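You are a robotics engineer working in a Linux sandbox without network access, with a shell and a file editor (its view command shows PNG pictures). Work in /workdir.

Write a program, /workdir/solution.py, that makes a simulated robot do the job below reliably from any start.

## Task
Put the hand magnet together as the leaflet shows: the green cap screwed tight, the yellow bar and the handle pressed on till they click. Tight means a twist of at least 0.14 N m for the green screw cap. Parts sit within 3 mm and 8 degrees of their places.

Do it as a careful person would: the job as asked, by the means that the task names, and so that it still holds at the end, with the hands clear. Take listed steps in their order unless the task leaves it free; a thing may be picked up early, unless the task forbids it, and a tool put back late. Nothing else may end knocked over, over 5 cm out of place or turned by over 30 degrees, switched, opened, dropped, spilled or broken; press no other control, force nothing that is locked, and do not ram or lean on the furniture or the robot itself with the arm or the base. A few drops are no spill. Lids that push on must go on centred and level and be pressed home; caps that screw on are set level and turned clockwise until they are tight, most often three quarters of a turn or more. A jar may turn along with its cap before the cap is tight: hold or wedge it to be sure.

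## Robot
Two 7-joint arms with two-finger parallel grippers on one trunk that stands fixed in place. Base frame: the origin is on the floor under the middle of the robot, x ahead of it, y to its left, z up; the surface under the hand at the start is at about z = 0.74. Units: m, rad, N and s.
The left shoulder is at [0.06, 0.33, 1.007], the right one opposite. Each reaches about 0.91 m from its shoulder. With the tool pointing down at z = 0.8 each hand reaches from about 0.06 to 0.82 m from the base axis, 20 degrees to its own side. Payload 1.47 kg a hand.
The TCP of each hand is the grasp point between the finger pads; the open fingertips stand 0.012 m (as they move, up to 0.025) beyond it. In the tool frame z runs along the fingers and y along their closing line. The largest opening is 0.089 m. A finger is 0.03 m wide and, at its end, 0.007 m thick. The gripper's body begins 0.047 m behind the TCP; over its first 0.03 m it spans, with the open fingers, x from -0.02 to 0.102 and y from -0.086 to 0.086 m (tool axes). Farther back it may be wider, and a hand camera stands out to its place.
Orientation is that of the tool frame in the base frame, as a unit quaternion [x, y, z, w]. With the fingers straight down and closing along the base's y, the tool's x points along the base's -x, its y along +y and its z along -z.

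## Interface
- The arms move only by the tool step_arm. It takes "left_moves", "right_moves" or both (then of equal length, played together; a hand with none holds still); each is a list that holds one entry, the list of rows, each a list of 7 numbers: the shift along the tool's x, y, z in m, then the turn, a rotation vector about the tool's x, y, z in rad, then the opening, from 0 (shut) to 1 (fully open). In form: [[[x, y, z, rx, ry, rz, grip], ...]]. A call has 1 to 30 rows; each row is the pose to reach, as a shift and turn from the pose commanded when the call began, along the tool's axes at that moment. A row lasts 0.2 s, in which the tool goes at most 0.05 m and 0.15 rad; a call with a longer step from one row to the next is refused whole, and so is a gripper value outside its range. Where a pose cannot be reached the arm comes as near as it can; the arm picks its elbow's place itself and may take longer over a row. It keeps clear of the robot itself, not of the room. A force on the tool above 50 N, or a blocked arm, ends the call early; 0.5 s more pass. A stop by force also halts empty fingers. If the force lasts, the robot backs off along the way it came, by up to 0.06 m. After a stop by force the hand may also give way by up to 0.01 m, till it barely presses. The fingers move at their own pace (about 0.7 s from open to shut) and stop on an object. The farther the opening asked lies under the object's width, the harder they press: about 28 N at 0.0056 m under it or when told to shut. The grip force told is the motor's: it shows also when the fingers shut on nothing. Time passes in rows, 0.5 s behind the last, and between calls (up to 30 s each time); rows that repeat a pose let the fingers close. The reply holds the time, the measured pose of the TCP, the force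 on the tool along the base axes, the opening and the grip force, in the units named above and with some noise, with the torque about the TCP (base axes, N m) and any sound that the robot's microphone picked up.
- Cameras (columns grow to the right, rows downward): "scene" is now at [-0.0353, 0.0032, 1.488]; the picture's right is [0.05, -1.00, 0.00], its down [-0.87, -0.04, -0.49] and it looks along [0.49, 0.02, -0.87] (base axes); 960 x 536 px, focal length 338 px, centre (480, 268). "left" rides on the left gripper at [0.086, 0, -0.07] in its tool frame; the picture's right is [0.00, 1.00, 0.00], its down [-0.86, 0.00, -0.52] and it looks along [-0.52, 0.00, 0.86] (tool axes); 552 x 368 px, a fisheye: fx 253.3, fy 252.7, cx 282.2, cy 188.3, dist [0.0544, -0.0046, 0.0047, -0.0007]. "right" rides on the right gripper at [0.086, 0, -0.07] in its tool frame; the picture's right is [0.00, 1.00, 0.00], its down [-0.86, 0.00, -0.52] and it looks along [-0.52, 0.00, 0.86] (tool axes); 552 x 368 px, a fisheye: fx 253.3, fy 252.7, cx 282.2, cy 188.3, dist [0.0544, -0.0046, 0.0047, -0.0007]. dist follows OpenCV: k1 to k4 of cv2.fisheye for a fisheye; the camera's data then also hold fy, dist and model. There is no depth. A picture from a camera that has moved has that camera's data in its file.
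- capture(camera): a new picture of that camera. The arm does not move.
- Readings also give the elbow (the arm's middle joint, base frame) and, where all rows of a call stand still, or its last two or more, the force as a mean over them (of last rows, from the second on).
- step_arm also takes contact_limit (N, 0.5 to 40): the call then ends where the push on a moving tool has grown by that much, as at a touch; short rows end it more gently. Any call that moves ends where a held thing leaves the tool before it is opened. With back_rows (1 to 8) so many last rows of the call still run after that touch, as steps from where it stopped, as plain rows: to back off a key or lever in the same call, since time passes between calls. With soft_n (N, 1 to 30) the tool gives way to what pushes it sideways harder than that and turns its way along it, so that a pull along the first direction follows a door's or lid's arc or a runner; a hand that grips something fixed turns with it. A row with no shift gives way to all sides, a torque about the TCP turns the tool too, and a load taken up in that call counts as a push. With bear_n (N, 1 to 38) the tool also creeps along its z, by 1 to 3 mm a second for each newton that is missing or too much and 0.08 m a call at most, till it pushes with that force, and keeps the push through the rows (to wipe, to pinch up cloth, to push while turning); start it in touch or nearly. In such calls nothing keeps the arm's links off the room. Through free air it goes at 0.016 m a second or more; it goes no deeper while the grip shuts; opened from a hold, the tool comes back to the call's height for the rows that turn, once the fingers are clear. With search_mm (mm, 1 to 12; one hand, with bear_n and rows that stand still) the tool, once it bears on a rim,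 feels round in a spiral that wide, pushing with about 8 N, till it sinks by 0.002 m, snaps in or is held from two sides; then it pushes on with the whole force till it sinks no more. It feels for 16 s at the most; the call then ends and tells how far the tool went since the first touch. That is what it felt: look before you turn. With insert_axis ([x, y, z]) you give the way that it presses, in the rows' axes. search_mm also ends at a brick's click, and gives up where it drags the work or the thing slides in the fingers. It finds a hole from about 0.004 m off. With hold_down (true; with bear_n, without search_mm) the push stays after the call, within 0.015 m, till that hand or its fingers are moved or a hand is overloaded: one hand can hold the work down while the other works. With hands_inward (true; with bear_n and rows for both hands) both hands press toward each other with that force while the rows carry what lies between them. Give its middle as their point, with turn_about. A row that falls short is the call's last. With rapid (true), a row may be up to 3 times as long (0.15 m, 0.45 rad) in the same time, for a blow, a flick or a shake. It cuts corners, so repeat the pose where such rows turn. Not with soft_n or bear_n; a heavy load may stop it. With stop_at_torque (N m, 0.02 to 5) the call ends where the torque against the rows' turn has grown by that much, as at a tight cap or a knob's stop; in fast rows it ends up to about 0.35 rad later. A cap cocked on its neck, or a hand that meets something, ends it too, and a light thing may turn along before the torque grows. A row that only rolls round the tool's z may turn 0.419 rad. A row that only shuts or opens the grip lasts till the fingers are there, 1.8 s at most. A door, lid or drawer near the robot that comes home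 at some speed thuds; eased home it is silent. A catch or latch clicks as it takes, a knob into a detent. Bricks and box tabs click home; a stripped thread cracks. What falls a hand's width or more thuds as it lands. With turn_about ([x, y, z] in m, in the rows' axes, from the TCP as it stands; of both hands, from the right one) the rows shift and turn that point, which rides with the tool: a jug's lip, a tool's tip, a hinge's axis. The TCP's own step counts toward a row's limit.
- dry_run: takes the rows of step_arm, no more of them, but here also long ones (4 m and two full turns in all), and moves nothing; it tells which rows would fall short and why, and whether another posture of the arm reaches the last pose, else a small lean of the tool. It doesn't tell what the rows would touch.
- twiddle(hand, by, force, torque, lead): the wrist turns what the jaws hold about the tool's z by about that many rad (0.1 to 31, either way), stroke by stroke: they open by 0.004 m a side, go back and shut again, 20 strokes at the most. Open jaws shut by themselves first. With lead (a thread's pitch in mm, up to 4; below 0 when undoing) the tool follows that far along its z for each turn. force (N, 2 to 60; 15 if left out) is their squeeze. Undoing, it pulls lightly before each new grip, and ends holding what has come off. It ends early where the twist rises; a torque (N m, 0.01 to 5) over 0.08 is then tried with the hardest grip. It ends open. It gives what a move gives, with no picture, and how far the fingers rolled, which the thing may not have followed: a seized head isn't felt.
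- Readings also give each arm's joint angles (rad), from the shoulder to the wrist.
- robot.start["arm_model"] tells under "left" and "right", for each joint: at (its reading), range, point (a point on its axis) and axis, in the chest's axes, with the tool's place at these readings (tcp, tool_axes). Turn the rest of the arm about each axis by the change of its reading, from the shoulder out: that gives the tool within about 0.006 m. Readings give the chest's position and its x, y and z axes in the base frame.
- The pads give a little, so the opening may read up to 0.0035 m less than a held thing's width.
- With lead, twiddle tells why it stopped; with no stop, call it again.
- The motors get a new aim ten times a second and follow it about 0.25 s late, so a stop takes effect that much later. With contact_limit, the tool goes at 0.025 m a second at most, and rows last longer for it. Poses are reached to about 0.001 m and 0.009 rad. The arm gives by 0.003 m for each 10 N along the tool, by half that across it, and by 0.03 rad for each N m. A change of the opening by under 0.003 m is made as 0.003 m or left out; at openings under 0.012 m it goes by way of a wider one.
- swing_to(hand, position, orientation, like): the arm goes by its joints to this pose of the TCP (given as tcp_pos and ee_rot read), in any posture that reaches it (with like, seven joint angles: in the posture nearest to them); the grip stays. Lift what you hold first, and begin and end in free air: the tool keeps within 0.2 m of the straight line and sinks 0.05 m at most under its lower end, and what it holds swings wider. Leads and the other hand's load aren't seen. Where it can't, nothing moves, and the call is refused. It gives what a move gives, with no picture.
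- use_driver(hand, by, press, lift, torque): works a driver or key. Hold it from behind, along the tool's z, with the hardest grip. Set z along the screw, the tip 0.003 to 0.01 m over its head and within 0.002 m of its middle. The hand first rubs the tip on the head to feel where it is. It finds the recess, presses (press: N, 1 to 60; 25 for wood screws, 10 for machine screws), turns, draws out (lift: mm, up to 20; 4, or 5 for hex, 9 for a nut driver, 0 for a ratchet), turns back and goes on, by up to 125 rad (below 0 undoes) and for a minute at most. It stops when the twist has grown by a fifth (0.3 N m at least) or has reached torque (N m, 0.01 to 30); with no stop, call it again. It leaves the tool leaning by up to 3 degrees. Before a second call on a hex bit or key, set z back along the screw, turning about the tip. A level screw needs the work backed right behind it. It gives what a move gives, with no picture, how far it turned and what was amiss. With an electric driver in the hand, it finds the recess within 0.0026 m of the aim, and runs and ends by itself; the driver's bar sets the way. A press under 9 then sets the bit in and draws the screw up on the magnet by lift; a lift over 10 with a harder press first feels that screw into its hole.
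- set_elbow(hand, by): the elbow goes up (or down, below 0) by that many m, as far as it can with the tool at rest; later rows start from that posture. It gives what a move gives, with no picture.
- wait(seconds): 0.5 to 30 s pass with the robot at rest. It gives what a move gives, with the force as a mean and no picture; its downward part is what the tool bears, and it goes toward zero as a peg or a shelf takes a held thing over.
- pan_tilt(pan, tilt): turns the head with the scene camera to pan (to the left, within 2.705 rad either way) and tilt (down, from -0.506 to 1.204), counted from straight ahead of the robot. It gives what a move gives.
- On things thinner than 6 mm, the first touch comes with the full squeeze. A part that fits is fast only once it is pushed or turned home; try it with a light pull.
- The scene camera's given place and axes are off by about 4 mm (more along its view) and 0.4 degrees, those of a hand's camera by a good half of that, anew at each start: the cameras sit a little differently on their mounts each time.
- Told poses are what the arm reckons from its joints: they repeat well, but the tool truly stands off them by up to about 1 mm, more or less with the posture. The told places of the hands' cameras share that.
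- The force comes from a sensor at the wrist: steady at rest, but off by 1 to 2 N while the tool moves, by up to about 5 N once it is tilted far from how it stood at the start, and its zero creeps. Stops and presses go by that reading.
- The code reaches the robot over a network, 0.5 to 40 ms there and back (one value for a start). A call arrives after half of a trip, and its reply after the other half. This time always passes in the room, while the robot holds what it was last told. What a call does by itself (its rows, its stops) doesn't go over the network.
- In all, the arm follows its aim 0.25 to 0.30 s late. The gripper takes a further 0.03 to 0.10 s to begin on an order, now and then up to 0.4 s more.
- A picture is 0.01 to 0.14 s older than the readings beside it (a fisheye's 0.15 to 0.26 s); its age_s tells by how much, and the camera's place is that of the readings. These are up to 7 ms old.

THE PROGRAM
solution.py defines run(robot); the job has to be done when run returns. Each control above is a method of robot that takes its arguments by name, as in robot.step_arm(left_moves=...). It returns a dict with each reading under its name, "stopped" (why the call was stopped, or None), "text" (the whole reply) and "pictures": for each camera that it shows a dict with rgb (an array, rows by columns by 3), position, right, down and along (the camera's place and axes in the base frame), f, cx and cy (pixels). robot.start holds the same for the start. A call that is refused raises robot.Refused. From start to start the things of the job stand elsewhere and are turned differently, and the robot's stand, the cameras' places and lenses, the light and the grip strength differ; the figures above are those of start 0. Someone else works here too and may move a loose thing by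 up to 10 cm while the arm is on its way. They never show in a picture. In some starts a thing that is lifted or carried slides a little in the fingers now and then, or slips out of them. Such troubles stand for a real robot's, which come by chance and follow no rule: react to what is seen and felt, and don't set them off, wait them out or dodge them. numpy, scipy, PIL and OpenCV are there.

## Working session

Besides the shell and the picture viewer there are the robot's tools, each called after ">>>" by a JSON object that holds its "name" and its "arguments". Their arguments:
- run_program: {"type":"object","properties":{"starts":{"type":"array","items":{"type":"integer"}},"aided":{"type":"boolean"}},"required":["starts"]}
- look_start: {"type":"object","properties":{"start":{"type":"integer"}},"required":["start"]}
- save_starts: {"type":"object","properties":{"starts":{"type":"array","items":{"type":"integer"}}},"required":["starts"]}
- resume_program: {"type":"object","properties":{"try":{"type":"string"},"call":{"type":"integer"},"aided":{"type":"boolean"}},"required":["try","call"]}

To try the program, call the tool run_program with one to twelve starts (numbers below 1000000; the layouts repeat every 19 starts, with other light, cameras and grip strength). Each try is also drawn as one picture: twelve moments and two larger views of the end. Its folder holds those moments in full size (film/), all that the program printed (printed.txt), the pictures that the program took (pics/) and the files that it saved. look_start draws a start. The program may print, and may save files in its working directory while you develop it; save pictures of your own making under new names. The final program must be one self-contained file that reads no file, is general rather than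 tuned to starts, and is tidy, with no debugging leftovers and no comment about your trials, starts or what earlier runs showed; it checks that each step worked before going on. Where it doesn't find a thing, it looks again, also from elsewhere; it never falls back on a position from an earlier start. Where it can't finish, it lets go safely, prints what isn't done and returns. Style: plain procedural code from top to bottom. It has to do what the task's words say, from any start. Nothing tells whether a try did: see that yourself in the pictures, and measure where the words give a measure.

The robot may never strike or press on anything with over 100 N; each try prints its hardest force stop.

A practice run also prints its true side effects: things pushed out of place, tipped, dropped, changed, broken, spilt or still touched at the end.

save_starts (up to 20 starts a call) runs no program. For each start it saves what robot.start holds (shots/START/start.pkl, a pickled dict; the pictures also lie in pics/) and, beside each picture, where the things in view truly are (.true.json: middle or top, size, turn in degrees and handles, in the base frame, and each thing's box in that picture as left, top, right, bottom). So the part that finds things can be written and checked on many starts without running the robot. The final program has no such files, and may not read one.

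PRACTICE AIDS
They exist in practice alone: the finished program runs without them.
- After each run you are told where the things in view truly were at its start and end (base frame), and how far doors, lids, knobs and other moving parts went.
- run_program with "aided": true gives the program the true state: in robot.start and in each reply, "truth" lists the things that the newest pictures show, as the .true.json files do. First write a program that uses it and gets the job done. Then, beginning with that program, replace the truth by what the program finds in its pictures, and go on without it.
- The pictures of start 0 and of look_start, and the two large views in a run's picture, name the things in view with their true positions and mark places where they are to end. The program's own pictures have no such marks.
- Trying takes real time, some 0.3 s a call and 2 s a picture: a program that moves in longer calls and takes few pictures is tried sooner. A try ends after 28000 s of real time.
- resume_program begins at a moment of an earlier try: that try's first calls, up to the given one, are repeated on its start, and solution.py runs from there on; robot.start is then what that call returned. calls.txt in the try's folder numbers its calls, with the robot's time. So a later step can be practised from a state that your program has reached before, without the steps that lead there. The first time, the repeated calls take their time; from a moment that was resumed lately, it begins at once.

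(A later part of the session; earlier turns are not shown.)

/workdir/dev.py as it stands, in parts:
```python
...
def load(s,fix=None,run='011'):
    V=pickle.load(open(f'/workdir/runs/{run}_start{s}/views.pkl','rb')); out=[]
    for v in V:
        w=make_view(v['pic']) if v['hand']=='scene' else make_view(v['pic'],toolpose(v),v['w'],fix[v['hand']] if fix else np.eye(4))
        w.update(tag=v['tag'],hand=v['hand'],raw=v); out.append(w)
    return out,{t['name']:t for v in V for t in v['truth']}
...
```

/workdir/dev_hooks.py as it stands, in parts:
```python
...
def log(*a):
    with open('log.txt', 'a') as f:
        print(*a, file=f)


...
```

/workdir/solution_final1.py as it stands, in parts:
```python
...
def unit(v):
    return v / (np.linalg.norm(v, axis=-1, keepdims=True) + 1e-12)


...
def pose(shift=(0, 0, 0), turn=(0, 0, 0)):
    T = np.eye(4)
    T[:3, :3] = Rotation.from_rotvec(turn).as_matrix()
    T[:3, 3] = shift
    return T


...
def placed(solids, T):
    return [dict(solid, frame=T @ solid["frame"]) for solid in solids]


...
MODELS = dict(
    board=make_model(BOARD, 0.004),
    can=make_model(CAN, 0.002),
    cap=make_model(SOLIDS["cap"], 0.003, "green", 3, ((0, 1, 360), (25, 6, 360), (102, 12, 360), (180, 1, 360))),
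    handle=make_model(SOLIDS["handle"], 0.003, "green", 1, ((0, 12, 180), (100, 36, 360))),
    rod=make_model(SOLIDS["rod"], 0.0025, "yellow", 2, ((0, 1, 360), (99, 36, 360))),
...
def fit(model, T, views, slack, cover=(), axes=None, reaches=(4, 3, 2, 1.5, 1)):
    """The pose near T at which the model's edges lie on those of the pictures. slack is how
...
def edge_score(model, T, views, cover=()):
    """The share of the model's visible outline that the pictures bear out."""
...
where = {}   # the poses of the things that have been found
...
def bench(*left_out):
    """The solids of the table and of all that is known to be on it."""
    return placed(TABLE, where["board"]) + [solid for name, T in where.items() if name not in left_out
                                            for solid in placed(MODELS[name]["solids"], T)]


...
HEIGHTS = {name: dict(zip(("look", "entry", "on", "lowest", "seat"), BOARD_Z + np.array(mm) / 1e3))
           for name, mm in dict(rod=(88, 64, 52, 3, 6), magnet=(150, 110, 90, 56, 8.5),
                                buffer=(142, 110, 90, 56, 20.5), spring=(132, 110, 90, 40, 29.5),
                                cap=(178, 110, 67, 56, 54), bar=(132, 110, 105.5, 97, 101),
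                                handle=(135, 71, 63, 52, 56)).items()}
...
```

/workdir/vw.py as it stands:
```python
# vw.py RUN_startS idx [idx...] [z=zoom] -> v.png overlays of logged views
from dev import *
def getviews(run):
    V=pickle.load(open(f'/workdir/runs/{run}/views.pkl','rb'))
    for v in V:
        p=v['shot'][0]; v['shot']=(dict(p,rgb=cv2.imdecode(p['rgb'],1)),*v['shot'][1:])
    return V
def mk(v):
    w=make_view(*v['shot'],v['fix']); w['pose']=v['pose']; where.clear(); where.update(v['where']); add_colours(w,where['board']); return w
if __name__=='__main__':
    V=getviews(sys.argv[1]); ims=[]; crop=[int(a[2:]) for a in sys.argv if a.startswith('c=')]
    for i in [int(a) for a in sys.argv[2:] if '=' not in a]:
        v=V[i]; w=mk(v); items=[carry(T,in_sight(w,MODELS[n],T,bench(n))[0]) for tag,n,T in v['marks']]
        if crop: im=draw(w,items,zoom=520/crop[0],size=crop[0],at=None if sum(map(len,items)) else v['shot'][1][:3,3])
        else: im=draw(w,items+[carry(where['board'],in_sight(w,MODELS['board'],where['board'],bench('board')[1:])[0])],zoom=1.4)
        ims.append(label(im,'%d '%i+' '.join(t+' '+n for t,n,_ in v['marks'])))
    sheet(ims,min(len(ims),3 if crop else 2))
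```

View /workdir/v.png

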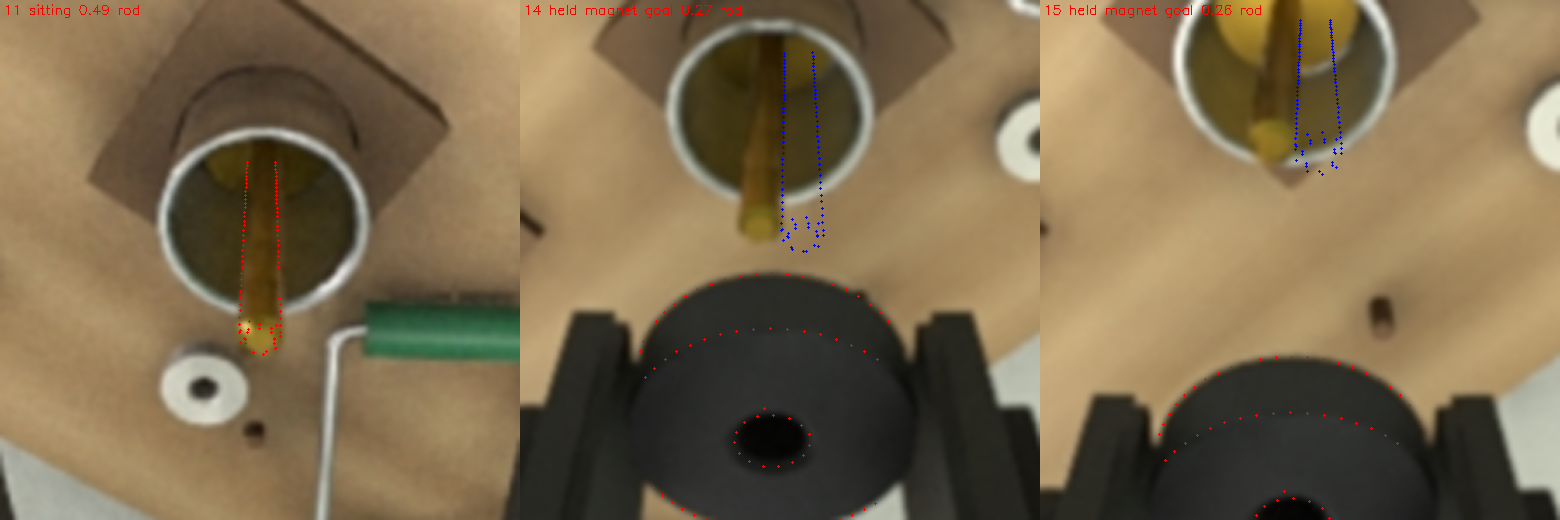

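```bash
cd /workdir && cat > tries.py <<'EOF'
import glob,re,collections,sys
runs=sys.argv[1:]
C=collections.defaultdict(list)
for d in sorted(glob.glob('runs/*')):
    if d[5:8] not in runs: continue
    try: L=open(d+'/log.txt').read().splitlines()
    except: continue
    n=collections.Counter(l.split()[1] for l in L if l.startswith('thread'))
    for k,v in n.items(): C[k].append((v,d[5:8]+'_'+d.split('start')[1]))
for k,v in C.items():
    print(k,len(v),sorted(collections.Counter(a for a,_ in v).items()),[b+':%d'%a for a,b in v if a>2])
EOF
python tries.py 016 018 019 020 021 027 028 030 042; grep -v "^  view \|^    #" runs/042_start90/log.txt | sed -n '/===== spring/,/===== bar/p' | cut -c1-150 | head -120
```

```text
rod 86 [(1, 86)] []
magnet 70 [(1, 69), (91, 1)] ['042_83:91']
buffer 69 [(1, 68), (3, 1)] ['042_91:3']
spring 68 [(1, 62), (2, 1), (4, 2), (8, 1), (14, 2)] ['016_21:8', '016_23:14', '016_24:4', '016_27:4', '042_90:14']
cap 68 [(1, 63), (2, 2), (4, 2), (43, 1)] ['020_55:43', '028_48:4', '042_90:4']
bar 59 [(1, 43), (2, 3), (3, 8), (5, 1), (7, 2), (9, 1), (42, 1)] ['016_24:3', '018_26:3', '018_30:42', '018_31:9', '019_43:7', '019_45:3', '021_55:5', '027_65:3', '027_67:3', '042_81:7', '042_82:3', '042_84:3', '042_88:3']
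handle 56 [(1, 43), (2, 5), (3, 5), (4, 2), (5, 1)] ['016_21:3', '016_28:5', '027_57:3', '027_58:4', '027_61:4', '027_67:3', '042_87:3', '042_88:3']
===== spring after call 113 real 376s
PLAN spring left merit 19.1 pick lean 5 place lean 15 cam up 0.26 heading 195 open 0.031 depth 12.0 aside -8.0 hold 0.024 low 0.804 [ 0.44  0.35 -0.02
there 0.66 spring [537.2 128.4 766.5] tilt 10.3 yaw -174.2 
there 0.58 spring [536.9 128.  766.3] tilt 10.3 yaw -174.2 
in hand spring [0.43 0.43] [-0.1  0.1 -0. ][0.  0.4 0. ]
held spring [548.9  51.8 897.1] tilt 0.5 yaw -165.1 
goal 0.60 rod [540.1  82.3 807. ] tilt 0.0 yaw -165.0 
thread spring 0.0 0.0 foot 0.8601 low 0.8040
in hand spring [0.42 0.42] [0.  0.7 0. ][0. 1. 0.]
held spring [549.   52.7 897.2] tilt 1.1 yaw -165.1 
goal 0.67 rod [540.2  82.3 807. ] tilt 0.0 yaw -165.0 
thread spring 0.0 0.0 foot 0.8599 low 0.8040
in hand spring [0.38 0.38] [0.2 0.3 0.1][0.  1.4 0. ]
held spring [548.5  51.8 897.1] tilt 1.3 yaw -165.1 
goal 0.62 rod [540.2  81.8 807. ] tilt 0.0 yaw -165.0 
thread spring 0.0011 0.0 foot 0.8601 low 0.8040
in hand spring [0.39 0.39] [0.  0.7 0.1][0.  0.9 0. ]
held spring [548.5  52.7 897.2] tilt 0.8 yaw -165.1 
goal 0.60 rod [540.5  81.7 807. ] tilt 0.0 yaw -165.0 
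thread spring -0.0011 0.0 foot 0.8597 low 0.8040
in hand spring [0.45 0.45] [ 0.1 -0.5  0.1][0.  0.4 0. ]
held spring [547.8  51.6 897.3] tilt 0.4 yaw -165.2 
goal 0.57 rod [540.6  82.2 807. ] tilt 0.0 yaw -165.0 
thread spring 0.0 0.0011 foot 0.8600 low 0.8040
in hand spring [0.51 0.51] [0.4 1.2 0.4][-0.   1.2 -0. ]
held spring [548.8  52.6 897.2] tilt 1.2 yaw -165.1 
goal 0.57 rod [540.4  82.  807. ] tilt 0.0 yaw -165.0 
thread spring 0.0 -0.0011 foot 0.8595 low 0.8040
in hand spring [0.4 0.4] [0.1 0.3 0.2][0.  0.8 0. ]
held spring [548.4  52.1 897.6] tilt 0.6 yaw -165.1 
goal 0.66 rod [540.4  82.  807. ] tilt 0.0 yaw -165.0 
thread spring 0.0022 0.0 foot 0.8599 low 0.8040
in hand spring [0.48 0.48] [0.3 0.7 0.2][-0.  1. -0.]
held spring [549.2  53.2 896.8] tilt 1.1 yaw -165.1 
goal 0.62 rod [540.5  82.2 807. ] tilt 0.0 yaw -165.0 
thread spring -0.0022 0.0 foot 0.8593 low 0.8040
in hand spring [0.43 0.43] [ 0. -0.  0.][0.  0.8 0. ]
held spring [547.9  52.7 897.6] tilt 0.9 yaw -165.1 
goal 0.68 rod [540.4  81.9 807. ] tilt 0.0 yaw -165.0 
thread spring 0.00143 0.00143 foot 0.8598 low 0.8040
in hand spring [0.39 0.39] [0.2 0.3 0.2][0.  1.5 0. ]
held spring [548.4  52.9 897.3] tilt 1.5 yaw -165.0 
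goal 0.62 rod [540.6  82.2 807. ] tilt 0.0 yaw -165.0 
thread spring -0.00143 -0.00143 foot 0.8595 low 0.8040
in hand spring [0.42 0.42] [ 0.  -0.2 -0. ][0.  0.6 0. ]
held spring [547.9  52.3 897.3] tilt 0.5 yaw -165.0 
goal 0.62 rod [540.4  82.  807. ] tilt 0.0 yaw -165.0 
thread spring -0.00143 0.00143 foot 0.8597 low 0.8040
in hand spring [0.52 0.52] [0.5 0.7 0.4][-0.   0.9 -0. ]
held spring [549.1  53.4 897.5] tilt 0.9 yaw -165.0 
goal 0.69 rod [540.4  82.  807. ] tilt 0.0 yaw -165.0 
thread spring 0.00143 -0.00143 foot 0.8594 low 0.8040
in hand spring [0.43 0.43] [ 0.2 -0.4  0.1][0.  0.7 0. ]
held spring [547.3  52.  897.9] tilt 0.7 yaw -164.8 
goal 0.64 rod [540.5  82.  807. ] tilt 0.0 yaw -165.0 
thread spring 0.0033 0.0 foot 0.8600 low 0.8040
in hand spring [0.43 0.43] [-0.  -0.3 -0.1][0.  0.4 0. ]
held spring [548.2  52.1 897.1] tilt 0.5 yaw -164.8 
goal 0.67 rod [540.5  81.8 807. ] tilt 0.0 yaw -165.0 
thread spring -0.0033 0.0 foot 0.8352 low 0.8040
sitting 0.58 spring [542.9  80.  799.4] tilt 7.4 yaw -165.5 
===== cap after call 228 real 576s
PLAN cap right merit 21.5 pick lean 11 place lean 0 cam up -0.00 heading 405 open 0.069 depth 7.1 aside -0.0 hold 0.009 low 0.805 [ 0.23  0.17 -0.06  
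neighbour handle 0.65
there 0.66 cap [ 496.2 -213.6  753.6] tilt 11.4 yaw 1.3 
there 0.62 cap [ 493.5 -215.1  753.2] tilt 11.5 yaw 1.4 
in hand cap [0.63 0.63] [-0.2  0.6  0.6][ 0.   0.5 -0. ]
held cap [538.8  81.3 934.6] tilt 0.8 yaw 45.3 
goal 0.44 rod [540.1  81.5 807. ] tilt 0.0 yaw -165.0 
thread cap 0.0 0.0 foot 0.8461 low 0.8050
in hand cap [0.62 0.62] [-0.1  0.5  0.6][ 0.   0.7 -0. ]
held cap [540.8  79.9 934.2] tilt 0.4 yaw 44.9 
goal 0.34 rod [541.1  81.1 807. ] tilt 0.0 yaw -165.0 
thread cap 0.0 0.0 foot 0.8462 low 0.8050
in hand cap [0.62 0.62] [-0.4  0.2  0.4][0.  0.7 0. ]
held cap [541.   80.7 934.3] tilt 0.5 yaw 44.9 
goal 0.37 rod [540.9  81.2 807. ] tilt 0.0 yaw -165.0 
thread cap 0.0011 0.0 foot 0.8478 low 0.8050
in hand cap [0.61 0.61] [-0.3  0.4  0.4][ 0.   0.7 -0. ]
held cap [540.5  81.4 934.6] tilt 0.8 yaw 44.9 
goal 0.40 rod [540.7  81.5 807. ] tilt 0.0 yaw -165.0 
thread cap -0.0011 0.0 foot 0.8119 low 0.8050
sitting 0.62 cap [540.4  81.2 815.1] tilt 0.3 yaw 45.0 
over 0.50 cap [539.6  81.4 814.2] tilt 10.1 yaw 45.4 
over 0.66 cap [541.1  81.  811.2] tilt 1.4 yaw 0.0 
===== bar after call 312 real 911s
```

```bash
cd /workdir && ls shots | head -3; f=$(ls shots/*/pics/*.true.json shots/*/*.true.json 2>/dev/null | head -1); head -c 700 $f; echo; cat > t50.py <<'EOF'
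import glob,re,numpy as np,collections
np.set_printoptions(precision=1,suppress=True)
num=lambda s:np.array(list(map(float,re.findall(r'-?[\d.]+',s))))
R=collections.defaultdict(list)
for d in sorted(glob.glob('runs/*')):
    if d[5:8] not in ('018','019','020','021','028','030'): continue
    try: L=open(d+'/log.txt').read().splitlines()
    except: continue
    can=None; seen=set()
    for l in L:
        if l.startswith('====='): part=l.split()[1]
        m=re.match(r'goal ([\d.]+) (\w+) (\[.*?\]).*ERR (\[.*?\])',l)
        if m:
            est,err=num(m[3]),num(m[4])
            if m[2]=='can': can=(est,est-err)
            elif m[2]=='rod' and can is not None and part not in seen:
                seen.add(part); R[part].append((*(est-can[0])[:2],*((est-err)-can[1])[:2],float(m[1])))
for k,v in R.items():
    v=np.array(v); print(k,len(v),'est off: mean',v[:,:2].mean(0),'sd',v[:,:2].std(0),'max',np.hypot(*v[:,:2].T).max().round(1),'| true off mean',v[:,2:4].mean(0),'sd',v[:,2:4].std(0),'max',np.hypot(*v[:,2:4].T).max().round(1),'| err sd',(v[:,:2]-v[:,2:4]).std(0))
EOF
python t50.py
```

```text
0
1
10
{"time_s": 0.0, "things": [{"name": "brass pull rod", "centre": [0.381, -0.059, 0.801], "size": [0.039, 0.039, 0.104], "yaw": 48.0, "tilt": 0, "foot_top_z": [0.749, 0.853], "box": [124, 111, 165, 146]}, {"name": "ring magnet", "centre": [0.27, 0.191, 0.746], "size": [0.038, 0.038, 0.012], "yaw": -127.0, "tilt": 0, "foot_top_z": [0.74, 0.752], "box": [283, 38, 309, 63]}, {"name": "buffer ring", "centre": [0.343, 0.323, 0.753], "size": [0.028, 0.028, 0.009], "yaw": -99.0, "tilt": 0, "foot_top_z": [0.749, 0.758], "box": [365, 90, 383, 108]}, {"name": "return spring", "centre": [0.397, 0.21, 0.765], "size": [0.016, 0.015, 0.033], "yaw": -88.0, "tilt": 0, "foot_top_z": [0.749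, 0.782], "box": [300
magnet 36 est off: mean [0.1 0.3] sd [0.7 0.6] max 1.8 | true off mean [0.  0.5] sd [0.6 0.5] max 1.4 | err sd [0.5 0.5]
buffer 36 est off: mean [0.2 0.4] sd [0.6 0.6] max 2.0 | true off mean [0.  0.5] sd [0.6 0.5] max 1.4 | err sd [0.4 0.5]
spring 35 est off: mean [-0.   0.1] sd [0.5 0.7] max 1.9 | true off mean [0.  0.5] sd [0.6 0.5] max 1.4 | err sd [0.4 0.5]
cap 35 est off: mean [-0. -0.] sd [0.7 0.6] max 1.6 | true off mean [-1.1  0.3] sd [6.7 0.9] max 40.2 | err sd [6.6 0.9]
bar 27 est off: mean [0.9 0.1] sd [1.4 0.9] max 7.1 | true off mean [1.9 0.3] sd [0.6 1.4] max 3.6 | err sd [1.4 1.1]
```

```bash
cd /workdir && export OMP_NUM_THREADS=1 && nproc && cat > aims.py <<'EOF'
# collects aim views with outcomes -> aims.pkl
from vw import *
import re,os
out=[]
for d in sorted(glob.glob('runs/*')):
    if d[5:8] not in ('019','021','027','028','030','042') or not os.path.exists(d+'/views.pkl'): continue
    V=pickle.load(open(d+'/views.pkl','rb')); k=None; n=0; last=None
    for l in open(d+'/log.txt'):
        w=l.split()
        if l.startswith('  view'): k=int(w[1])
        if l.startswith('====='): n=0
        if l.startswith('thread'):
            n+=1
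            if n<=14: out.append(dict(run=d[5:],k=k,v=V[k],name=w[1],off=(float(w[2]),float(w[3])),foot=float(w[5]),n=n))
pickle.dump(out,open('aims.pkl','wb')); print(len(out))
EOF
python aims.py; ls -la aims.pkl
```

```text
1
368
-rw-r--r-- 1 agent agent 107315872 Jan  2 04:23 aims.pkl
```

```bash
cd /workdir && export OMP_NUM_THREADS=1 && cat > t51.py <<'EOF'
from vw import *
A=pickle.load(open('aims.pkl','rb')); rows=[]
for a in A:
    if a['name']=='rod': continue
    v=a['v']; v=dict(v); p=v['shot'][0]; v['shot']=(dict(p,rgb=cv2.imdecode(p['rgb'],1)),*v['shot'][1:])
    w=mk(v); name=a['name']
    held=[T for t,n,T in v['marks'] if t=='held'][-1]; t,goal,old=[m for m in v['marks'] if m[0].startswith('goal')][-1]
    if float(t.split()[1])<.3: old=where[goal]
    load=placed(MODELS[name]['solids'],held)
    base='cap' if name in('bar','handle') else 'can'
    if base not in where: continue
    B=fit(MODELS[base],where[base],[w],(0.001,0.001,1e-6,1e-6,1e-6,1e-6),bench(base)+load,reaches=(3,2,1.5,1))
    sB=edge_score(MODELS[base],B,[w],bench(base)+load)
    R0=pose((*B[:2,3],HEIGHTS['rod']['seat']))
    R=fit(MODELS['rod'],R0,[w],(0.0005,0.0005,1e-6,1e-6,1e-6,1e-6),bench('rod')+load,reaches=(2,1.5,1))
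    sR=edge_score(MODELS['rod'],R,[w],bench('rod')+load)
    toward=unit((w['pose'][:3,3]-held[:3,3])*(X+Y)); side=np.cross(Z,toward); M=np.array([toward,side])
    aim=old[:3,3]+a['off'][0]*toward+a['off'][1]*side
    ok=a['foot']<HEIGHTS[name]['on']
    rows.append(dict(run=a['run'],k=a['k'],name=name,n=a['n'],ok=ok,old=M@(aim-old[:3,3])*1e3,wh=M@(aim-where[base][:3,3])*1e3,can=M@(aim-where['can'][:3,3])*1e3,base=M@(aim-B[:3,3])*1e3,rod=M@(aim-R[:3,3])*1e3,sB=sB,sR=sR,lean=np.degrees(np.arccos(-v['shot'][1][2,2]))))
pickle.dump(rows,open('rows.pkl','wb'))
np.set_printoptions(precision=1)
for name in ('magnet','buffer','spring','cap','bar','handle'):
    r=[x for x in rows if x['name']==name]; ok=[x for x in r if x['ok']]
    print(name,len(ok),len(r)-len(ok),'sB %.2f sR %.2f'%(np.mean([x['sB'] for x in r]),np.mean([x['sR'] for x in r])))
    for key in ('old','wh','can','base','rod'):
        e=np.array([x[key] for x in ok]); print('   ',key,'ok mean',e.mean(0),'sd',e.std(0),'max',abs(e).max(0))
EOF
time python t51.py
```

```text
magnet 38 14 sB 0.77 sR 0.51
    old ok mean [0. 0.] sd [0. 0.] max [0. 0.]
    wh ok mean [-0.   0.4] sd [0.5 0.8] max [1.3 2.5]
    can ok mean [-0.   0.4] sd [0.5 0.8] max [1.3 2.5]
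    base ok mean [0.  0.3] sd [0.4 0.5] max [1.2 1.3]
    rod ok mean [0. 0.] sd [0.3 0.1] max [1.1 0.4]
buffer 38 2 sB 0.75 sR 0.60
    old ok mean [ 0. -0.] sd [0.2 0. ] max [1.1 0. ]
    wh ok mean [-0.1  0.5] sd [0.6 0.6] max [1.5 1.7]
    can ok mean [-0.1  0.5] sd [0.6 0.6] max [1.5 1.7]
    base ok mean [0.  0.3] sd [0.5 0.4] max [1.5 1.2]
    rod ok mean [0.1 0. ] sd [0.4 0. ] max [1.7 0.1]
spring 37 13 sB 0.80 sR 0.59
    old ok mean [-0.1 -0. ] sd [0.5 0. ] max [3.3 0. ]
    wh ok mean [-0.6  0.1] sd [0.8 0.5] max [2.4 1.6]
    can ok mean [-0.6  0.1] sd [0.8 0.5] max [2.4 1.6]
    base ok mean [-0.4  0.1] sd [0.6 0.3] max [2.2 1.1]
    rod ok mean [-0.2  0. ] sd [0.5 0. ] max [2.4 0.1]
cap 45 7 sB 0.76 sR 0.46
    old ok mean [-0.  0.] sd [0.2 0. ] max [1.1 0. ]
    wh ok mean [-0.1  0.1] sd [0.5 0.6] max [1.3 1.4]
    can ok mean [-0.1  0.1] sd [0.5 0.6] max [1.3 1.4]
    base ok mean [-0.   0.2] sd [0.4 0.3] max [1.  0.8]
    rod ok mean [0.1 0.1] sd [0.3 0.1] max [0.8 0.3]
bar 39 28 sB 0.60 sR 0.54
    old ok mean [ 0.3 -0. ] sd [0.6 0. ] max [2.2 0. ]
    wh ok mean [0.4 0.1] sd [0.9 0.9] max [2.6 2.5]
    can ok mean [0.1 0. ] sd [0.9 0.8] max [1.9 2.2]
    base ok mean [ 0.6 -0.1] sd [0.6 0.4] max [2.  1.1]
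    rod ok mean [ 0.5 -0. ] sd [0.6 0.1] max [2.2 0.4]
handle 37 15 sB 0.52 sR 0.30
    old ok mean [0.1 0. ] sd [0.4 0. ] max [1.1 0. ]
    wh ok mean [-0.1  0.1] sd [0.7 0.5] max [1.7 1.6]
    can ok mean [-0.2  0. ] sd [0.7 0.8] max [1.6 1.9]
    base ok mean [ 0.1 -0. ] sd [0.5 0.1] max [1.6 0.7]
    rod ok mean [ 0.1 -0. ] sd [0.5 0.4] max [1.6 1.1]/workdir/t51.py:20: RuntimeWarning: invalid value encountered in arccos
  rows.append(dict(run=a['run'],k=a['k'],name=name,n=a['n'],ok=ok,old=M@(aim-old[:3,3])*1e3,wh=M@(aim-where[base][:3,3])*1e3,can=M@(aim-where['can'][:3,3])*1e3,base=M@(aim-B[:3,3])*1e3,rod=M@(aim-R[:3,3])*1e3,sB=sB,sR=sR,lean=np.degrees(np.arccos(-v['shot'][1][2,2]))))

real	0m17.978s
user	0m17.788s
sys	0m0.184s
```

```bash
cd /workdir && cat > t52.py <<'EOF'
import pickle,numpy as np
np.set_printoptions(precision=1,suppress=True)
rows=pickle.load(open('rows.pkl','rb'))
bad={(x['run'],x['name']) for x in rows if not x['ok']}
for x in rows:
    if (x['run'],x['name']) in bad and x['n']<9: print(x['run'],x['name'],x['k'],x['n'],'OK ' if x['ok'] else '   ','old',x['old'],'base',x['base'],'rod',x['rod'],'%.2f %.2f lean %.0f'%(x['sB'],x['sR'],x['lean']))
EOF
python t52.py
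```

```text
019_start42 cap 26 1     old [0. 0.] base [0.1 1. ] rod [0.3 0.3] 0.80 0.52 lean 0
019_start42 cap 27 2 OK  old [0. 0.] base [0.1 0.6] rod [0.3 0.2] 0.83 0.48 lean 0
019_start43 bar 45 1     old [0. 0.] base [-1.  -0.2] rod [-0.6 -0. ] 0.59 0.60 lean 90
019_start43 bar 46 2     old [0. 0.] base [-0.8 -0.1] rod [-0.3 -0. ] 0.60 0.60 lean 90
019_start43 bar 47 3     old [ 1.1 -0. ] base [ 0.3 -0.1] rod [0.7 0. ] 0.60 0.59 lean 90
019_start43 bar 48 4     old [-1.1  0. ] base [-1.9 -0. ] rod [-1.5 -0. ] 0.59 0.60 lean 90
019_start43 bar 49 5     old [0.  1.1] base [-0.9  1. ] rod [-0.6  1.1] 0.60 0.59 lean 90
019_start43 bar 50 6     old [ 0.  -1.1] base [-0.7 -1. ] rod [-0.2 -1.1] 0.61 0.59 lean 90
019_start43 bar 51 7 OK  old [2.2 0. ] base [1.4 0. ] rod [1.7 0. ] 0.60 0.56 lean 90
019_start44 bar 37 1     old [0. 0.] base [ 1. -1.] rod [0.6 0.1] 0.00 0.41 lean 105
019_start44 bar 38 2 OK  old [0. 0.] base [ 0.9 -0.9] rod [0.6 0.2] 0.00 0.38 lean 105
019_start45 bar 38 1     old [0. 0.] base [0.1 0.7] rod [0.3 0.1] 0.63 0.53 lean 90
019_start45 bar 39 2     old [0. 0.] base [-0.1  0.7] rod [0.1 0.1] 0.62 0.56 lean 90
019_start45 bar 40 3 OK  old [ 1.1 -0. ] base [1.  0.2] rod [1.1 0. ] 0.63 0.58 lean 90
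019_start46 handle 50 1     old [0. 0.] base [0.2 0. ] rod [ 0.2 -0.2] 0.70 0.45 lean 90
019_start46 handle 51 2 OK  old [0. 0.] base [0.2 0. ] rod [ 0.2 -0.3] 0.66 0.44 lean 90
021_start55 bar 117 1 OK  old [0. 0.] base [2.  0.2] rod [ 1.8 -0.1] 0.56 0.28 lean 31
021_start55 bar 125 2     old [0. 0.] base [4.  0.4] rod [ 4.3 -0.1] 0.64 0.61 lean 90
021_start55 bar 126 3     old [0. 0.] base [3.  0.5] rod [ 3.1 -0. ] 0.71 0.60 lean 90
021_start55 bar 127 4     old [ 1.1 -0. ] base [3.7 0.6] rod [3.6 0.1] 0.70 0.61 lean 90
021_start55 bar 128 5 OK  old [-1.1 -0. ] base [2.  0.6] rod [2.2 0. ] 0.71 0.59 lean 90
027_start57 handle 38 1     old [0. 0.] base [-0.1  0.1] rod [-0.2  0.3] 0.44 0.05 lean 100
027_start57 handle 39 2     old [0. 0.] base [-0.  0.] rod [-0.   0.3] 0.41 0.04 lean 100
027_start57 handle 40 3 OK  old [1.1 0. ] base [0.8 0.1] rod [0.8 0.1] 0.35 0.00 lean 100
027_start58 handle 63 1     old [0. 0.] base [-0.5 -0.8] rod [-0.5 -1. ] 0.54 0.34 lean 100
027_start58 handle 64 2     old [0. 0.] base [-0.5 -0.8] rod [-0.4 -1. ] 0.53 0.33 lean 100
027_start58 handle 65 3     old [1.1 0. ] base [ 0.7 -0.8] rod [ 0.7 -1. ] 0.51 0.31 lean 100
027_start58 handle 66 4 OK  old [-1.1  0. ] base [-1.6 -0.7] rod [-1.6 -0.9] 0.54 0.34 lean 100
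027_start61 handle 38 1     old [0. 0.] base [-0.  0.] rod [-0.   0.6] 0.54 0.32 lean 100
027_start61 handle 39 2     old [0. 0.] base [0. 0.] rod [-0.   0.6] 0.58 0.38 lean 100
027_start61 handle 40 3     old [ 1.1 -0. ] base [1.1 0.1] rod [1.1 0.5] 0.57 0.37 lean 100
027_start61 handle 41 4 OK  old [-1.1  0. ] base [-1.1  0. ] rod [-1.1  0.6] 0.57 0.37 lean 100
027_start65 bar 50 1     old [0. 0.] base [-0.6  0.2] rod [-0.2  0.1] 0.64 0.51 lean 90
027_start65 bar 51 2     old [0. 0.] base [-0.3  0.2] rod [0.  0.1] 0.61 0.52 lean 90
027_start65 bar 52 3 OK  old [1.1 0. ] base [ 0.6 -0.3] rod [1. 0.] 0.63 0.50 lean 90
027_start67 bar 32 1     old [0. 0.] base [ 0.1 -0.1] rod [-0.1 -0.1] 0.66 0.48 lean 90
027_start67 bar 33 2     old [0. 0.] base [ 0.  -0.1] rod [-0.1 -0.1] 0.69 0.46 lean 90
027_start67 bar 34 3 OK  old [1.1 0. ] base [ 1.1 -0.1] rod [ 1.  -0.1] 0.67 0.44 lean 90
027_start67 handle 40 1     old [0. 0.] base [-0.3  0.1] rod [-0.3 -0.3] 0.34 0.16 lean 100
027_start67 handle 41 2     old [0. 0.] base [-0.3  0.1] rod [-0.3 -0.2] 0.39 0.22 lean 100
027_start67 handle 42 3 OK  old [ 1.1 -0. ] base [0.9 0. ] rod [ 0.9 -0.3] 0.39 0.24 lean 100
028_start48 cap 26 1     old [0. 0.] base [1.4 0.2] rod [0.9 0.1] 0.76 0.42 lean 0
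028_start48 cap 27 2     old [0. 0.] base [1.3 0.2] rod [1. 0.] 0.75 0.36 lean 0
028_start48 cap 28 3     old [ 1.1 -0. ] base [2.7 0.6] rod [2. 0.] 0.78 0.44 lean 0
028_start48 cap 29 4 OK  old [-1.1  0. ] base [0.3 0.1] rod [-0.3  0. ] 0.76 0.43 lean 0
042_start81 bar 45 1     old [0. 0.] base [-1.1 -0.2] rod [-1.1 -0. ] 0.63 0.62 lean 90
042_start81 bar 46 2     old [0. 0.] base [-1.1 -0.1] rod [-1.1  0. ] 0.62 0.63 lean 90
042_start81 bar 47 3     old [1.1 0. ] base [-0. -0.] rod [0.1 0. ] 0.60 0.62 lean 90
042_start81 bar 48 4     old [-1.1  0. ] base [-1.8 -0.1] rod [-1.7  0. ] 0.61 0.64 lean 90
042_start81 bar 49 5     old [-0.   1.1] base [-0.8  1. ] rod [-0.7  1.1] 0.59 0.65 lean 90
042_start81 bar 50 6     old [ 0.  -1.1] base [-0.9 -1.1] rod [-0.7 -1.1] 0.64 0.61 lean 90
042_start81 bar 51 7 OK  old [ 2.2 -0. ] base [1.5 0.1] rod [1.6 0. ] 0.61 0.62 lean 90
042_start82 bar 32 1     old [0. 0.] base [-0.4  0. ] rod [-0. -0.] 0.52 0.58 lean 105
042_start82 bar 33 2     old [0. 0.] base [-0.4  0.1] rod [-0.  -0.1] 0.56 0.61 lean 105
042_start82 bar 34 3 OK  old [ 1.1 -0. ] base [0.7 0. ] rod [ 1. -0.] 0.55 0.56 lean 105
042_start83 magnet 14 1     old [0. 0.] base [-1.5 -6.3] rod [-1.6 -6.7] 0.76 0.53 lean 0
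042_start83 magnet 15 2     old [0. 0.] base [-1.1 -6.7] rod [-1.6 -7.4] 0.79 0.62 lean 0
042_start83 magnet 16 3     old [ 1.1 -0. ] base [-0.  -6.7] rod [-0.3 -7.4] 0.78 0.61 lean 0
042_start83 magnet 17 4     old [-1.1 -0. ] base [-2.6 -6.3] rod [-2.8 -7.3] 0.77 0.54 lean 0
042_start83 magnet 18 5     old [-0.   1.1] base [-1.1 -5.6] rod [-1.8 -6.2] 0.78 0.60 lean 0
042_start83 magnet 19 6     old [ 0.  -1.1] base [-1.2 -7.8] rod [-1.9 -8.5] 0.79 0.57 lean 0
042_start83 magnet 20 7     old [ 2.2 -0. ] base [ 1.  -6.7] rod [ 0.3 -7.5] 0.79 0.55 lean 0
042_start83 magnet 21 8     old [-2.2  0. ] base [-3.4 -6.7] rod [-4.  -7.4] 0.78 0.52 lean 0
042_start84 bar 38 1     old [0. 0.] base [0.1 1. ] rod [0.1 0.2] 0.62 0.49 lean 90
042_start84 bar 39 2     old [0. 0.] base [0.  0.6] rod [0.3 0.1] 0.64 0.56 lean 90
042_start84 bar 40 3 OK  old [ 1.1 -0. ] base [1.  0.7] rod [1.1 0.2] 0.61 0.53 lean 90
042_start87 handle 38 1     old [0. 0.] base [ 0.1 -0. ] rod [ 0.1 -0.6] 0.62 0.34 lean 90
042_start87 handle 39 2     old [0. 0.] base [ 0.2 -0. ] rod [ 0.2 -0. ] 0.63 0.27 lean 90
042_start87 handle 40 3 OK  old [ 1.1 -0. ] base [1.3 0. ] rod [ 1.2 -0.1] 0.60 0.27 lean 90
042_start88 bar 46 1     old [0. 0.] base [ 0.3 -0.1] rod [0.4 0. ] 0.68 0.53 lean 90
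042_start88 bar 47 2     old [0. 0.] base [ 0.1 -0.2] rod [0.4 0. ] 0.69 0.54 lean 90
042_start88 bar 48 3 OK  old [ 1.1 -0. ] base [1.5 0. ] rod [1.7 0. ] 0.71 0.51 lean 90
042_start88 handle 54 1     old [0. 0.] base [ 0.1 -0. ] rod [ 0.1 -0.1] 0.51 0.39 lean 100
042_start88 handle 55 2     old [0. 0.] base [ 0.  -0.4] rod [ 0.  -0.7] 0.41 0.24 lean 100
042_start88 handle 56 3 OK  old [1.1 0. ] base [ 1.2 -0.2] rod [ 1.2 -0.3] 0.44 0.30 lean 100
042_start90 spring 22 1     old [0. 0.] base [1.5 0.2] rod [ 1.1 -0. ] 0.88 0.61 lean 15
042_start90 spring 23 2     old [0. 0.] base [1.5 0.1] rod [ 1.1 -0. ] 0.86 0.68 lean 15
042_start90 spring 24 3     old [ 1.1 -0. ] base [2.4 0.2] rod [2.1 0. ] 0.89 0.64 lean 15
042_start90 spring 25 4     old [-1.1  0. ] base [-0.1  0. ] rod [-0.4  0. ] 0.85 0.63 lean 15
042_start90 spring 26 5     old [-0.   1.1] base [1.5 1. ] rod [1.2 1. ] 0.87 0.63 lean 15
042_start90 spring 27 6     old [ 0.  -1.1] base [ 1.3 -1.1] rod [ 1.4 -1.2] 0.88 0.58 lean 15
042_start90 spring 28 7     old [2.2 0. ] base [3.5 0.1] rod [3.3 0. ] 0.87 0.68 lean 15
042_start90 spring 29 8     old [-2.2 -0. ] base [-0.7 -0.1] rod [-1.1  0. ] 0.88 0.66 lean 15
042_start90 cap 39 1     old [0. 0.] base [0.9 0.4] rod [ 0.9 -0. ] 0.68 0.47 lean 0
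042_start90 cap 40 2     old [0. 0.] base [ 1.4 -0.3] rod [ 1.2 -0.1] 0.69 0.40 lean 0
042_start90 cap 41 3     old [ 1.1 -0. ] base [2.4 0.1] rod [ 2.1 -0. ] 0.68 0.40 lean 0
042_start90 cap 42 4 OK  old [-1.1 -0. ] base [0.1 0. ] rod [-0.2 -0. ] 0.69 0.43 lean 0
042_start91 buffer 19 1     old [0. 0.] base [0.7 1. ] rod [0.3 0. ] 0.63 0.32 lean 57
042_start91 buffer 20 2     old [0. 0.] base [0.4 0.9] rod [0.2 0. ] 0.63 0.35 lean 57
042_start91 buffer 21 3 OK  old [ 1.1 -0. ] base [1.1 0.7] rod [ 1.3 -0. ] 0.62 0.33 lean 57
```

```bash
cd /workdir && cat > t53.py <<'EOF'
import glob,re,numpy as np,collections,sys
np.set_printoptions(precision=1,suppress=True)
num=lambda s:np.array(list(map(float,re.findall(r'-?[\d.]+',s))))
R=collections.defaultdict(list)
for d in sorted(glob.glob('runs/*')):
    if d[5:8] not in sys.argv[1:]: continue
    try: L=open(d+'/log.txt').read().splitlines()
    except: continue
    can=cap=None
    for l in L:
        m=re.match(r'(goal [\d.]+|over [\d.]+|sitting [\d.]+|to turn|turned|unsnapped) (\w+) (\[.*?\]) tilt ([\d.]+)',l)
        if not m: continue
        p=num(m[3]); tag=m[1].split()[0]
        if m[2]=='can': can=p; continue
        if m[2] in('magnet','buffer'): continue
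        ref=cap if m[2] in('bar','handle') else can
        if m[2]=='cap' and tag=='over': cap=p
        if ref is None: continue
        R[tag,m[2]].append((np.hypot(*(p-ref)[:2]),p[2],float(m[4]),d[5:]))
for k,v in R.items():
    a=np.array([x[:3] for x in v]); v.sort(reverse=True)
    print(k,len(v),'dist median %.1f'%np.median(a[:,0]),'z %.1f sd %.1f'%(a[:,1].mean(),a[:,1].std()),'tilt max',np.sort(a[:,2])[-3:],[('%.1f'%x[0],x[3]) for x in v[:4]])
EOF
python t53.py 019 027 030 042
```

```text
('sitting', 'rod') 39 dist median 1.3 z 807.4 sd 1.4 tilt max [1.1 1.2 1.2] [('2.6', '027_start62'), ('2.5', '042_start86'), ('2.4', '042_start84'), ('2.3', '042_start82')]
('goal', 'rod') 323 dist median 1.2 z 807.0 sd 0.0 tilt max [0. 0. 0.] [('7.3', '042_start83'), ('7.3', '042_start83'), ('7.1', '042_start83'), ('7.1', '042_start83')]
('sitting', 'spring') 37 dist median 1.7 z 796.3 sd 1.8 tilt max [5.4 7.4 7.7] [('3.6', '027_start63'), ('3.1', '042_start81'), ('3.0', '019_start43'), ('3.0', '030_start79')]
('sitting', 'cap') 37 dist median 0.7 z 815.1 sd 0.4 tilt max [10.8 10.9 11.1] [('1.6', '019_start46'), ('1.3', '030_start75'), ('1.1', '019_start40'), ('1.1', '027_start67')]
('over', 'cap') 74 dist median 0.9 z 813.0 sd 2.0 tilt max [ 1.7  3.2 10.1] [('3.0', '027_start62'), ('2.7', '027_start62'), ('2.3', '019_start47'), ('2.3', '042_start92')]
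('sitting', 'bar') 37 dist median 0.9 z 860.6 sd 1.7 tilt max [3.5 3.8 4.5] [('3.0', '027_start64'), ('2.8', '027_start65'), ('2.6', '027_start62'), ('1.9', '042_start86')]
('to', 'bar') 36 dist median 1.0 z 859.7 sd 0.2 tilt max [0.5 0.5 0.6] [('3.0', '027_start64'), ('2.1', '027_start62'), ('1.7', '019_start47'), ('1.7', '042_start87')]
('turned', 'bar') 36 dist median 0.9 z 859.4 sd 0.3 tilt max [0.8 0.8 1. ] [('2.3', '019_start46'), ('2.0', '042_start86'), ('1.8', '042_start92'), ('1.6', '027_start62')]
('goal', 'cap') 52 dist median 1.0 z 811.0 sd 0.0 tilt max [0. 0. 0.] [('2.2', '027_start58'), ('2.2', '027_start58'), ('2.2', '027_start58'), ('2.1', '042_start88')]
('sitting', 'handle') 37 dist median 1.1 z 863.1 sd 1.3 tilt max [0.4 0.5 0.7] [('2.6', '019_start43'), ('2.2', '042_start81'), ('2.1', '019_start41'), ('2.1', '027_start68')]
('to', 'handle') 30 dist median 0.6 z 862.8 sd 0.2 tilt max [0.4 0.5 0.5] [('3.0', '027_start62'), ('1.6', '019_start45'), ('1.2', '027_start59'), ('0.9', '019_start46')]
('turned', 'handle') 30 dist median 0.8 z 862.9 sd 0.3 tilt max [0.5 0.5 0.5] [('2.4', '027_start62'), ('1.6', '019_start38'), ('1.4', '027_start68'), ('1.3', '019_start30')]
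```

```bash
cd /workdir && cat ed.py && cat src/10_geometry.py | sed -n 1,149p
```

```text
def sub(f,a,b):
    f='/workdir/src/'+f; s=open(f).read(); assert s.count(a)==1,(f,a,s.count(a)); open(f,'w').write(s.replace(a,b))
def between(f,a,b,new):
    f='/workdir/src/'+f; s=open(f).read(); i=s.index(a); j=s.index(b,i) if b else len(s); open(f,'w').write(s[:i]+new+s[j:])
V,M,L,P,J='30_vision.py','40_motion.py','50_looking.py','60_planning.py','70_job.py'
"""Puts the hand magnet together: rod, magnet, buffer, spring, cap, bar, handle."""
import itertools

import cv2
import numpy as np
from scipy.spatial.transform import Rotation

X, Y, Z = np.eye(3)


# ---------------------------------------------------------------- poses (4 x 4 matrices)

def unit(v):
    return v / (np.linalg.norm(v, axis=-1, keepdims=True) + 1e-12)


def first(items):
    return items[0]


def pose(shift=(0, 0, 0), turn=(0, 0, 0)):
    T = np.eye(4)
    T[:3, :3] = Rotation.from_rotvec(turn).as_matrix()
    T[:3, 3] = shift
    return T


def frame(x, y, z, origin):
    return np.r_[np.array([x, y, z, origin]).T, [[0, 0, 0, 1]]]


def turned(axis, degrees):
    return pose(turn=axis * np.radians(degrees))


def carry(T, points):
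    """The points moved by a pose, or by each of many poses."""
    return points @ np.swapaxes(T[..., :3, :3], -1, -2) + (T[:3, 3] if T.ndim == 2 else T[:, None, :3, 3])


def turn_of(T):
    return Rotation.from_matrix(T[..., :3, :3]).as_rotvec()


def nudged(T, shift, turn=(0, 0, 0)):
    """T shifted, and turned about its own origin, both along the base axes."""
    return pose(T[:3, 3] + shift, turn) @ pose(-T[:3, 3]) @ T


def alike(T, U, metres, degrees):
    way = np.linalg.inv(T) @ U
    return np.linalg.norm(way[:3, 3]) < metres and np.linalg.norm(turn_of(way)) < np.radians(degrees)


def turn_between(a, b):
    axis = np.cross(a, b)
    return unit(axis + 1e-9 * X) * np.arctan2(np.linalg.norm(axis), a @ b)


# ---------------------------------------------------------------- solids, in mm

def box(low, high, bevel=0, T=np.eye(4)):
    low, high = np.array(low) / 1e3, np.array(high) / 1e3
    return dict(frame=T @ pose((low + high) / 2), half=abs(high - low) / 2 - bevel / 1e3,
                bevel=bevel / 1e3, ring=-1.0)


def tube(start, end, radius, bore=0):
    start, end = np.array(start) / 1e3, np.array(end) / 1e3
    ring = (radius + bore) / 2e3 if bore else 0.0
    return dict(frame=pose((start + end) / 2, turn_between(Z, unit(end - start))),
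                half=np.array([radius / 1e3 - ring, 1.0, np.linalg.norm(end - start) / 2]),
                bevel=0.0, ring=ring)


def disc(low, high, radius, bore=0, at=(0, 0)):
    return tube((*at, low), (*at, high), radius, bore)


def placed(solids, T):
    return [dict(solid, frame=T @ solid["frame"]) for solid in solids]


def distance_to(solids):
    """Gives the function that tells how far points lie outside these solids."""
    inverse = np.linalg.inv([solid["frame"] for solid in solids]).astype(np.float32)
    axes, origin = inverse[:, :3, :3].transpose(1, 0, 2), inverse[:, :3, 3].T[..., None]
    half, bevel, ring = (np.float32([solid[key] for solid in solids]).T[..., None]
                         for key in ("half", "bevel", "ring"))

    def distance(points):
        q = abs(axes @ points.reshape(-1, 3).T.astype(np.float32) + origin)
        q[0] = np.where(ring < 0, q[0], abs(np.sqrt(q[0] ** 2 + q[1] ** 2) - ring))
        q -= half
        outside = np.sqrt((np.maximum(q, 0) ** 2).sum(0)) + np.minimum(q.max(0), 0)
        return (outside - bevel).min(0).reshape(points.shape[:-1])

    return distance


def spread(half, step):
    count = max(1, round(2 * half / step))
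    return (np.arange(count) + 0.5) / count * 2 * half - half


def outline(solids, step):
    """Rows of point, direction and radius: sharp edges (radius 0) and the axes of round sides.
    Seams where two solids meet flush are left out."""
    rows = []
    for solid in solids:
        half, ring, own = solid["half"], solid["ring"], []
        if ring < 0:
            for along, u, v in ((X, Y, Z), (Y, Z, X), (Z, X, Y)):
                own += [[*(s * along + half * (i * u + j * v)), *along, radius]
                        for s in spread(half @ along, step) for i in (-1, 1) for j in (-1, 1)
                        for radius in {solid["bevel"], -solid["bevel"]}]
        else:
            for radius in (ring + half[0], ring - half[0])[:1 + (ring > 0)]:
                own += [[radius * np.cos(a), radius * np.sin(a), z, -np.sin(a), np.cos(a), 0, 0]
                        for a in spread(np.pi, step / radius) for z in (-half[2], half[2])]
            own += [[0, 0, z, 0, 0, 1, side * (ring + half[0])]
                    for z in spread(half[2], step) for side in (-1, 1)]
        own = np.array(own)
        rows.append(np.c_[carry(solid["frame"], own[:, :3]),
                          own[:, 3:6] @ solid["frame"][:3, :3].T, own[:, 6]])
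    rows = np.vstack(rows)
    across = unit(np.cross(rows[:, 3:6], (0.3, 0.5, 0.8)))
    around = [np.cos(a) * across + np.sin(a) * np.cross(rows[:, 3:6], across) for a in spread(np.pi, 0.4)]
    inside = (distance_to(solids)(rows[:, :3] + 0.00025 * np.array(around)) < 0).mean(0)
    return rows[(rows[:, 6] != 0) | (abs(inside - 0.5) > 0.13)]


def skin(solids, step):
    """Points all over the surfaces of these solids."""
    points = []
    for solid in solids:
        half = solid["half"] + solid["bevel"]
        if solid["ring"] >= 0:
            half = half * X + solid["ring"] * (X + Y) + half[0] * Y + half * Z
        ticks = [np.linspace(-h, h, int(2 * h / step + 1e-6) + 2) for h in half]
        grid = np.stack(np.meshgrid(*ticks), -1).reshape(-1, 3)
        grid = grid[(abs(grid) > half - 1e-6).any(1)]
        if solid["ring"] >= 0:
            grid[:, :2] = unit(grid[:, :2]) * abs(grid[:, :2]).max(1, keepdims=True)
            grid = grid[np.hypot(*grid[:, :2].T) >= solid["ring"] - solid["half"][0]]
        points.append(carry(solid["frame"], grid))
    return np.vstack(points)
```

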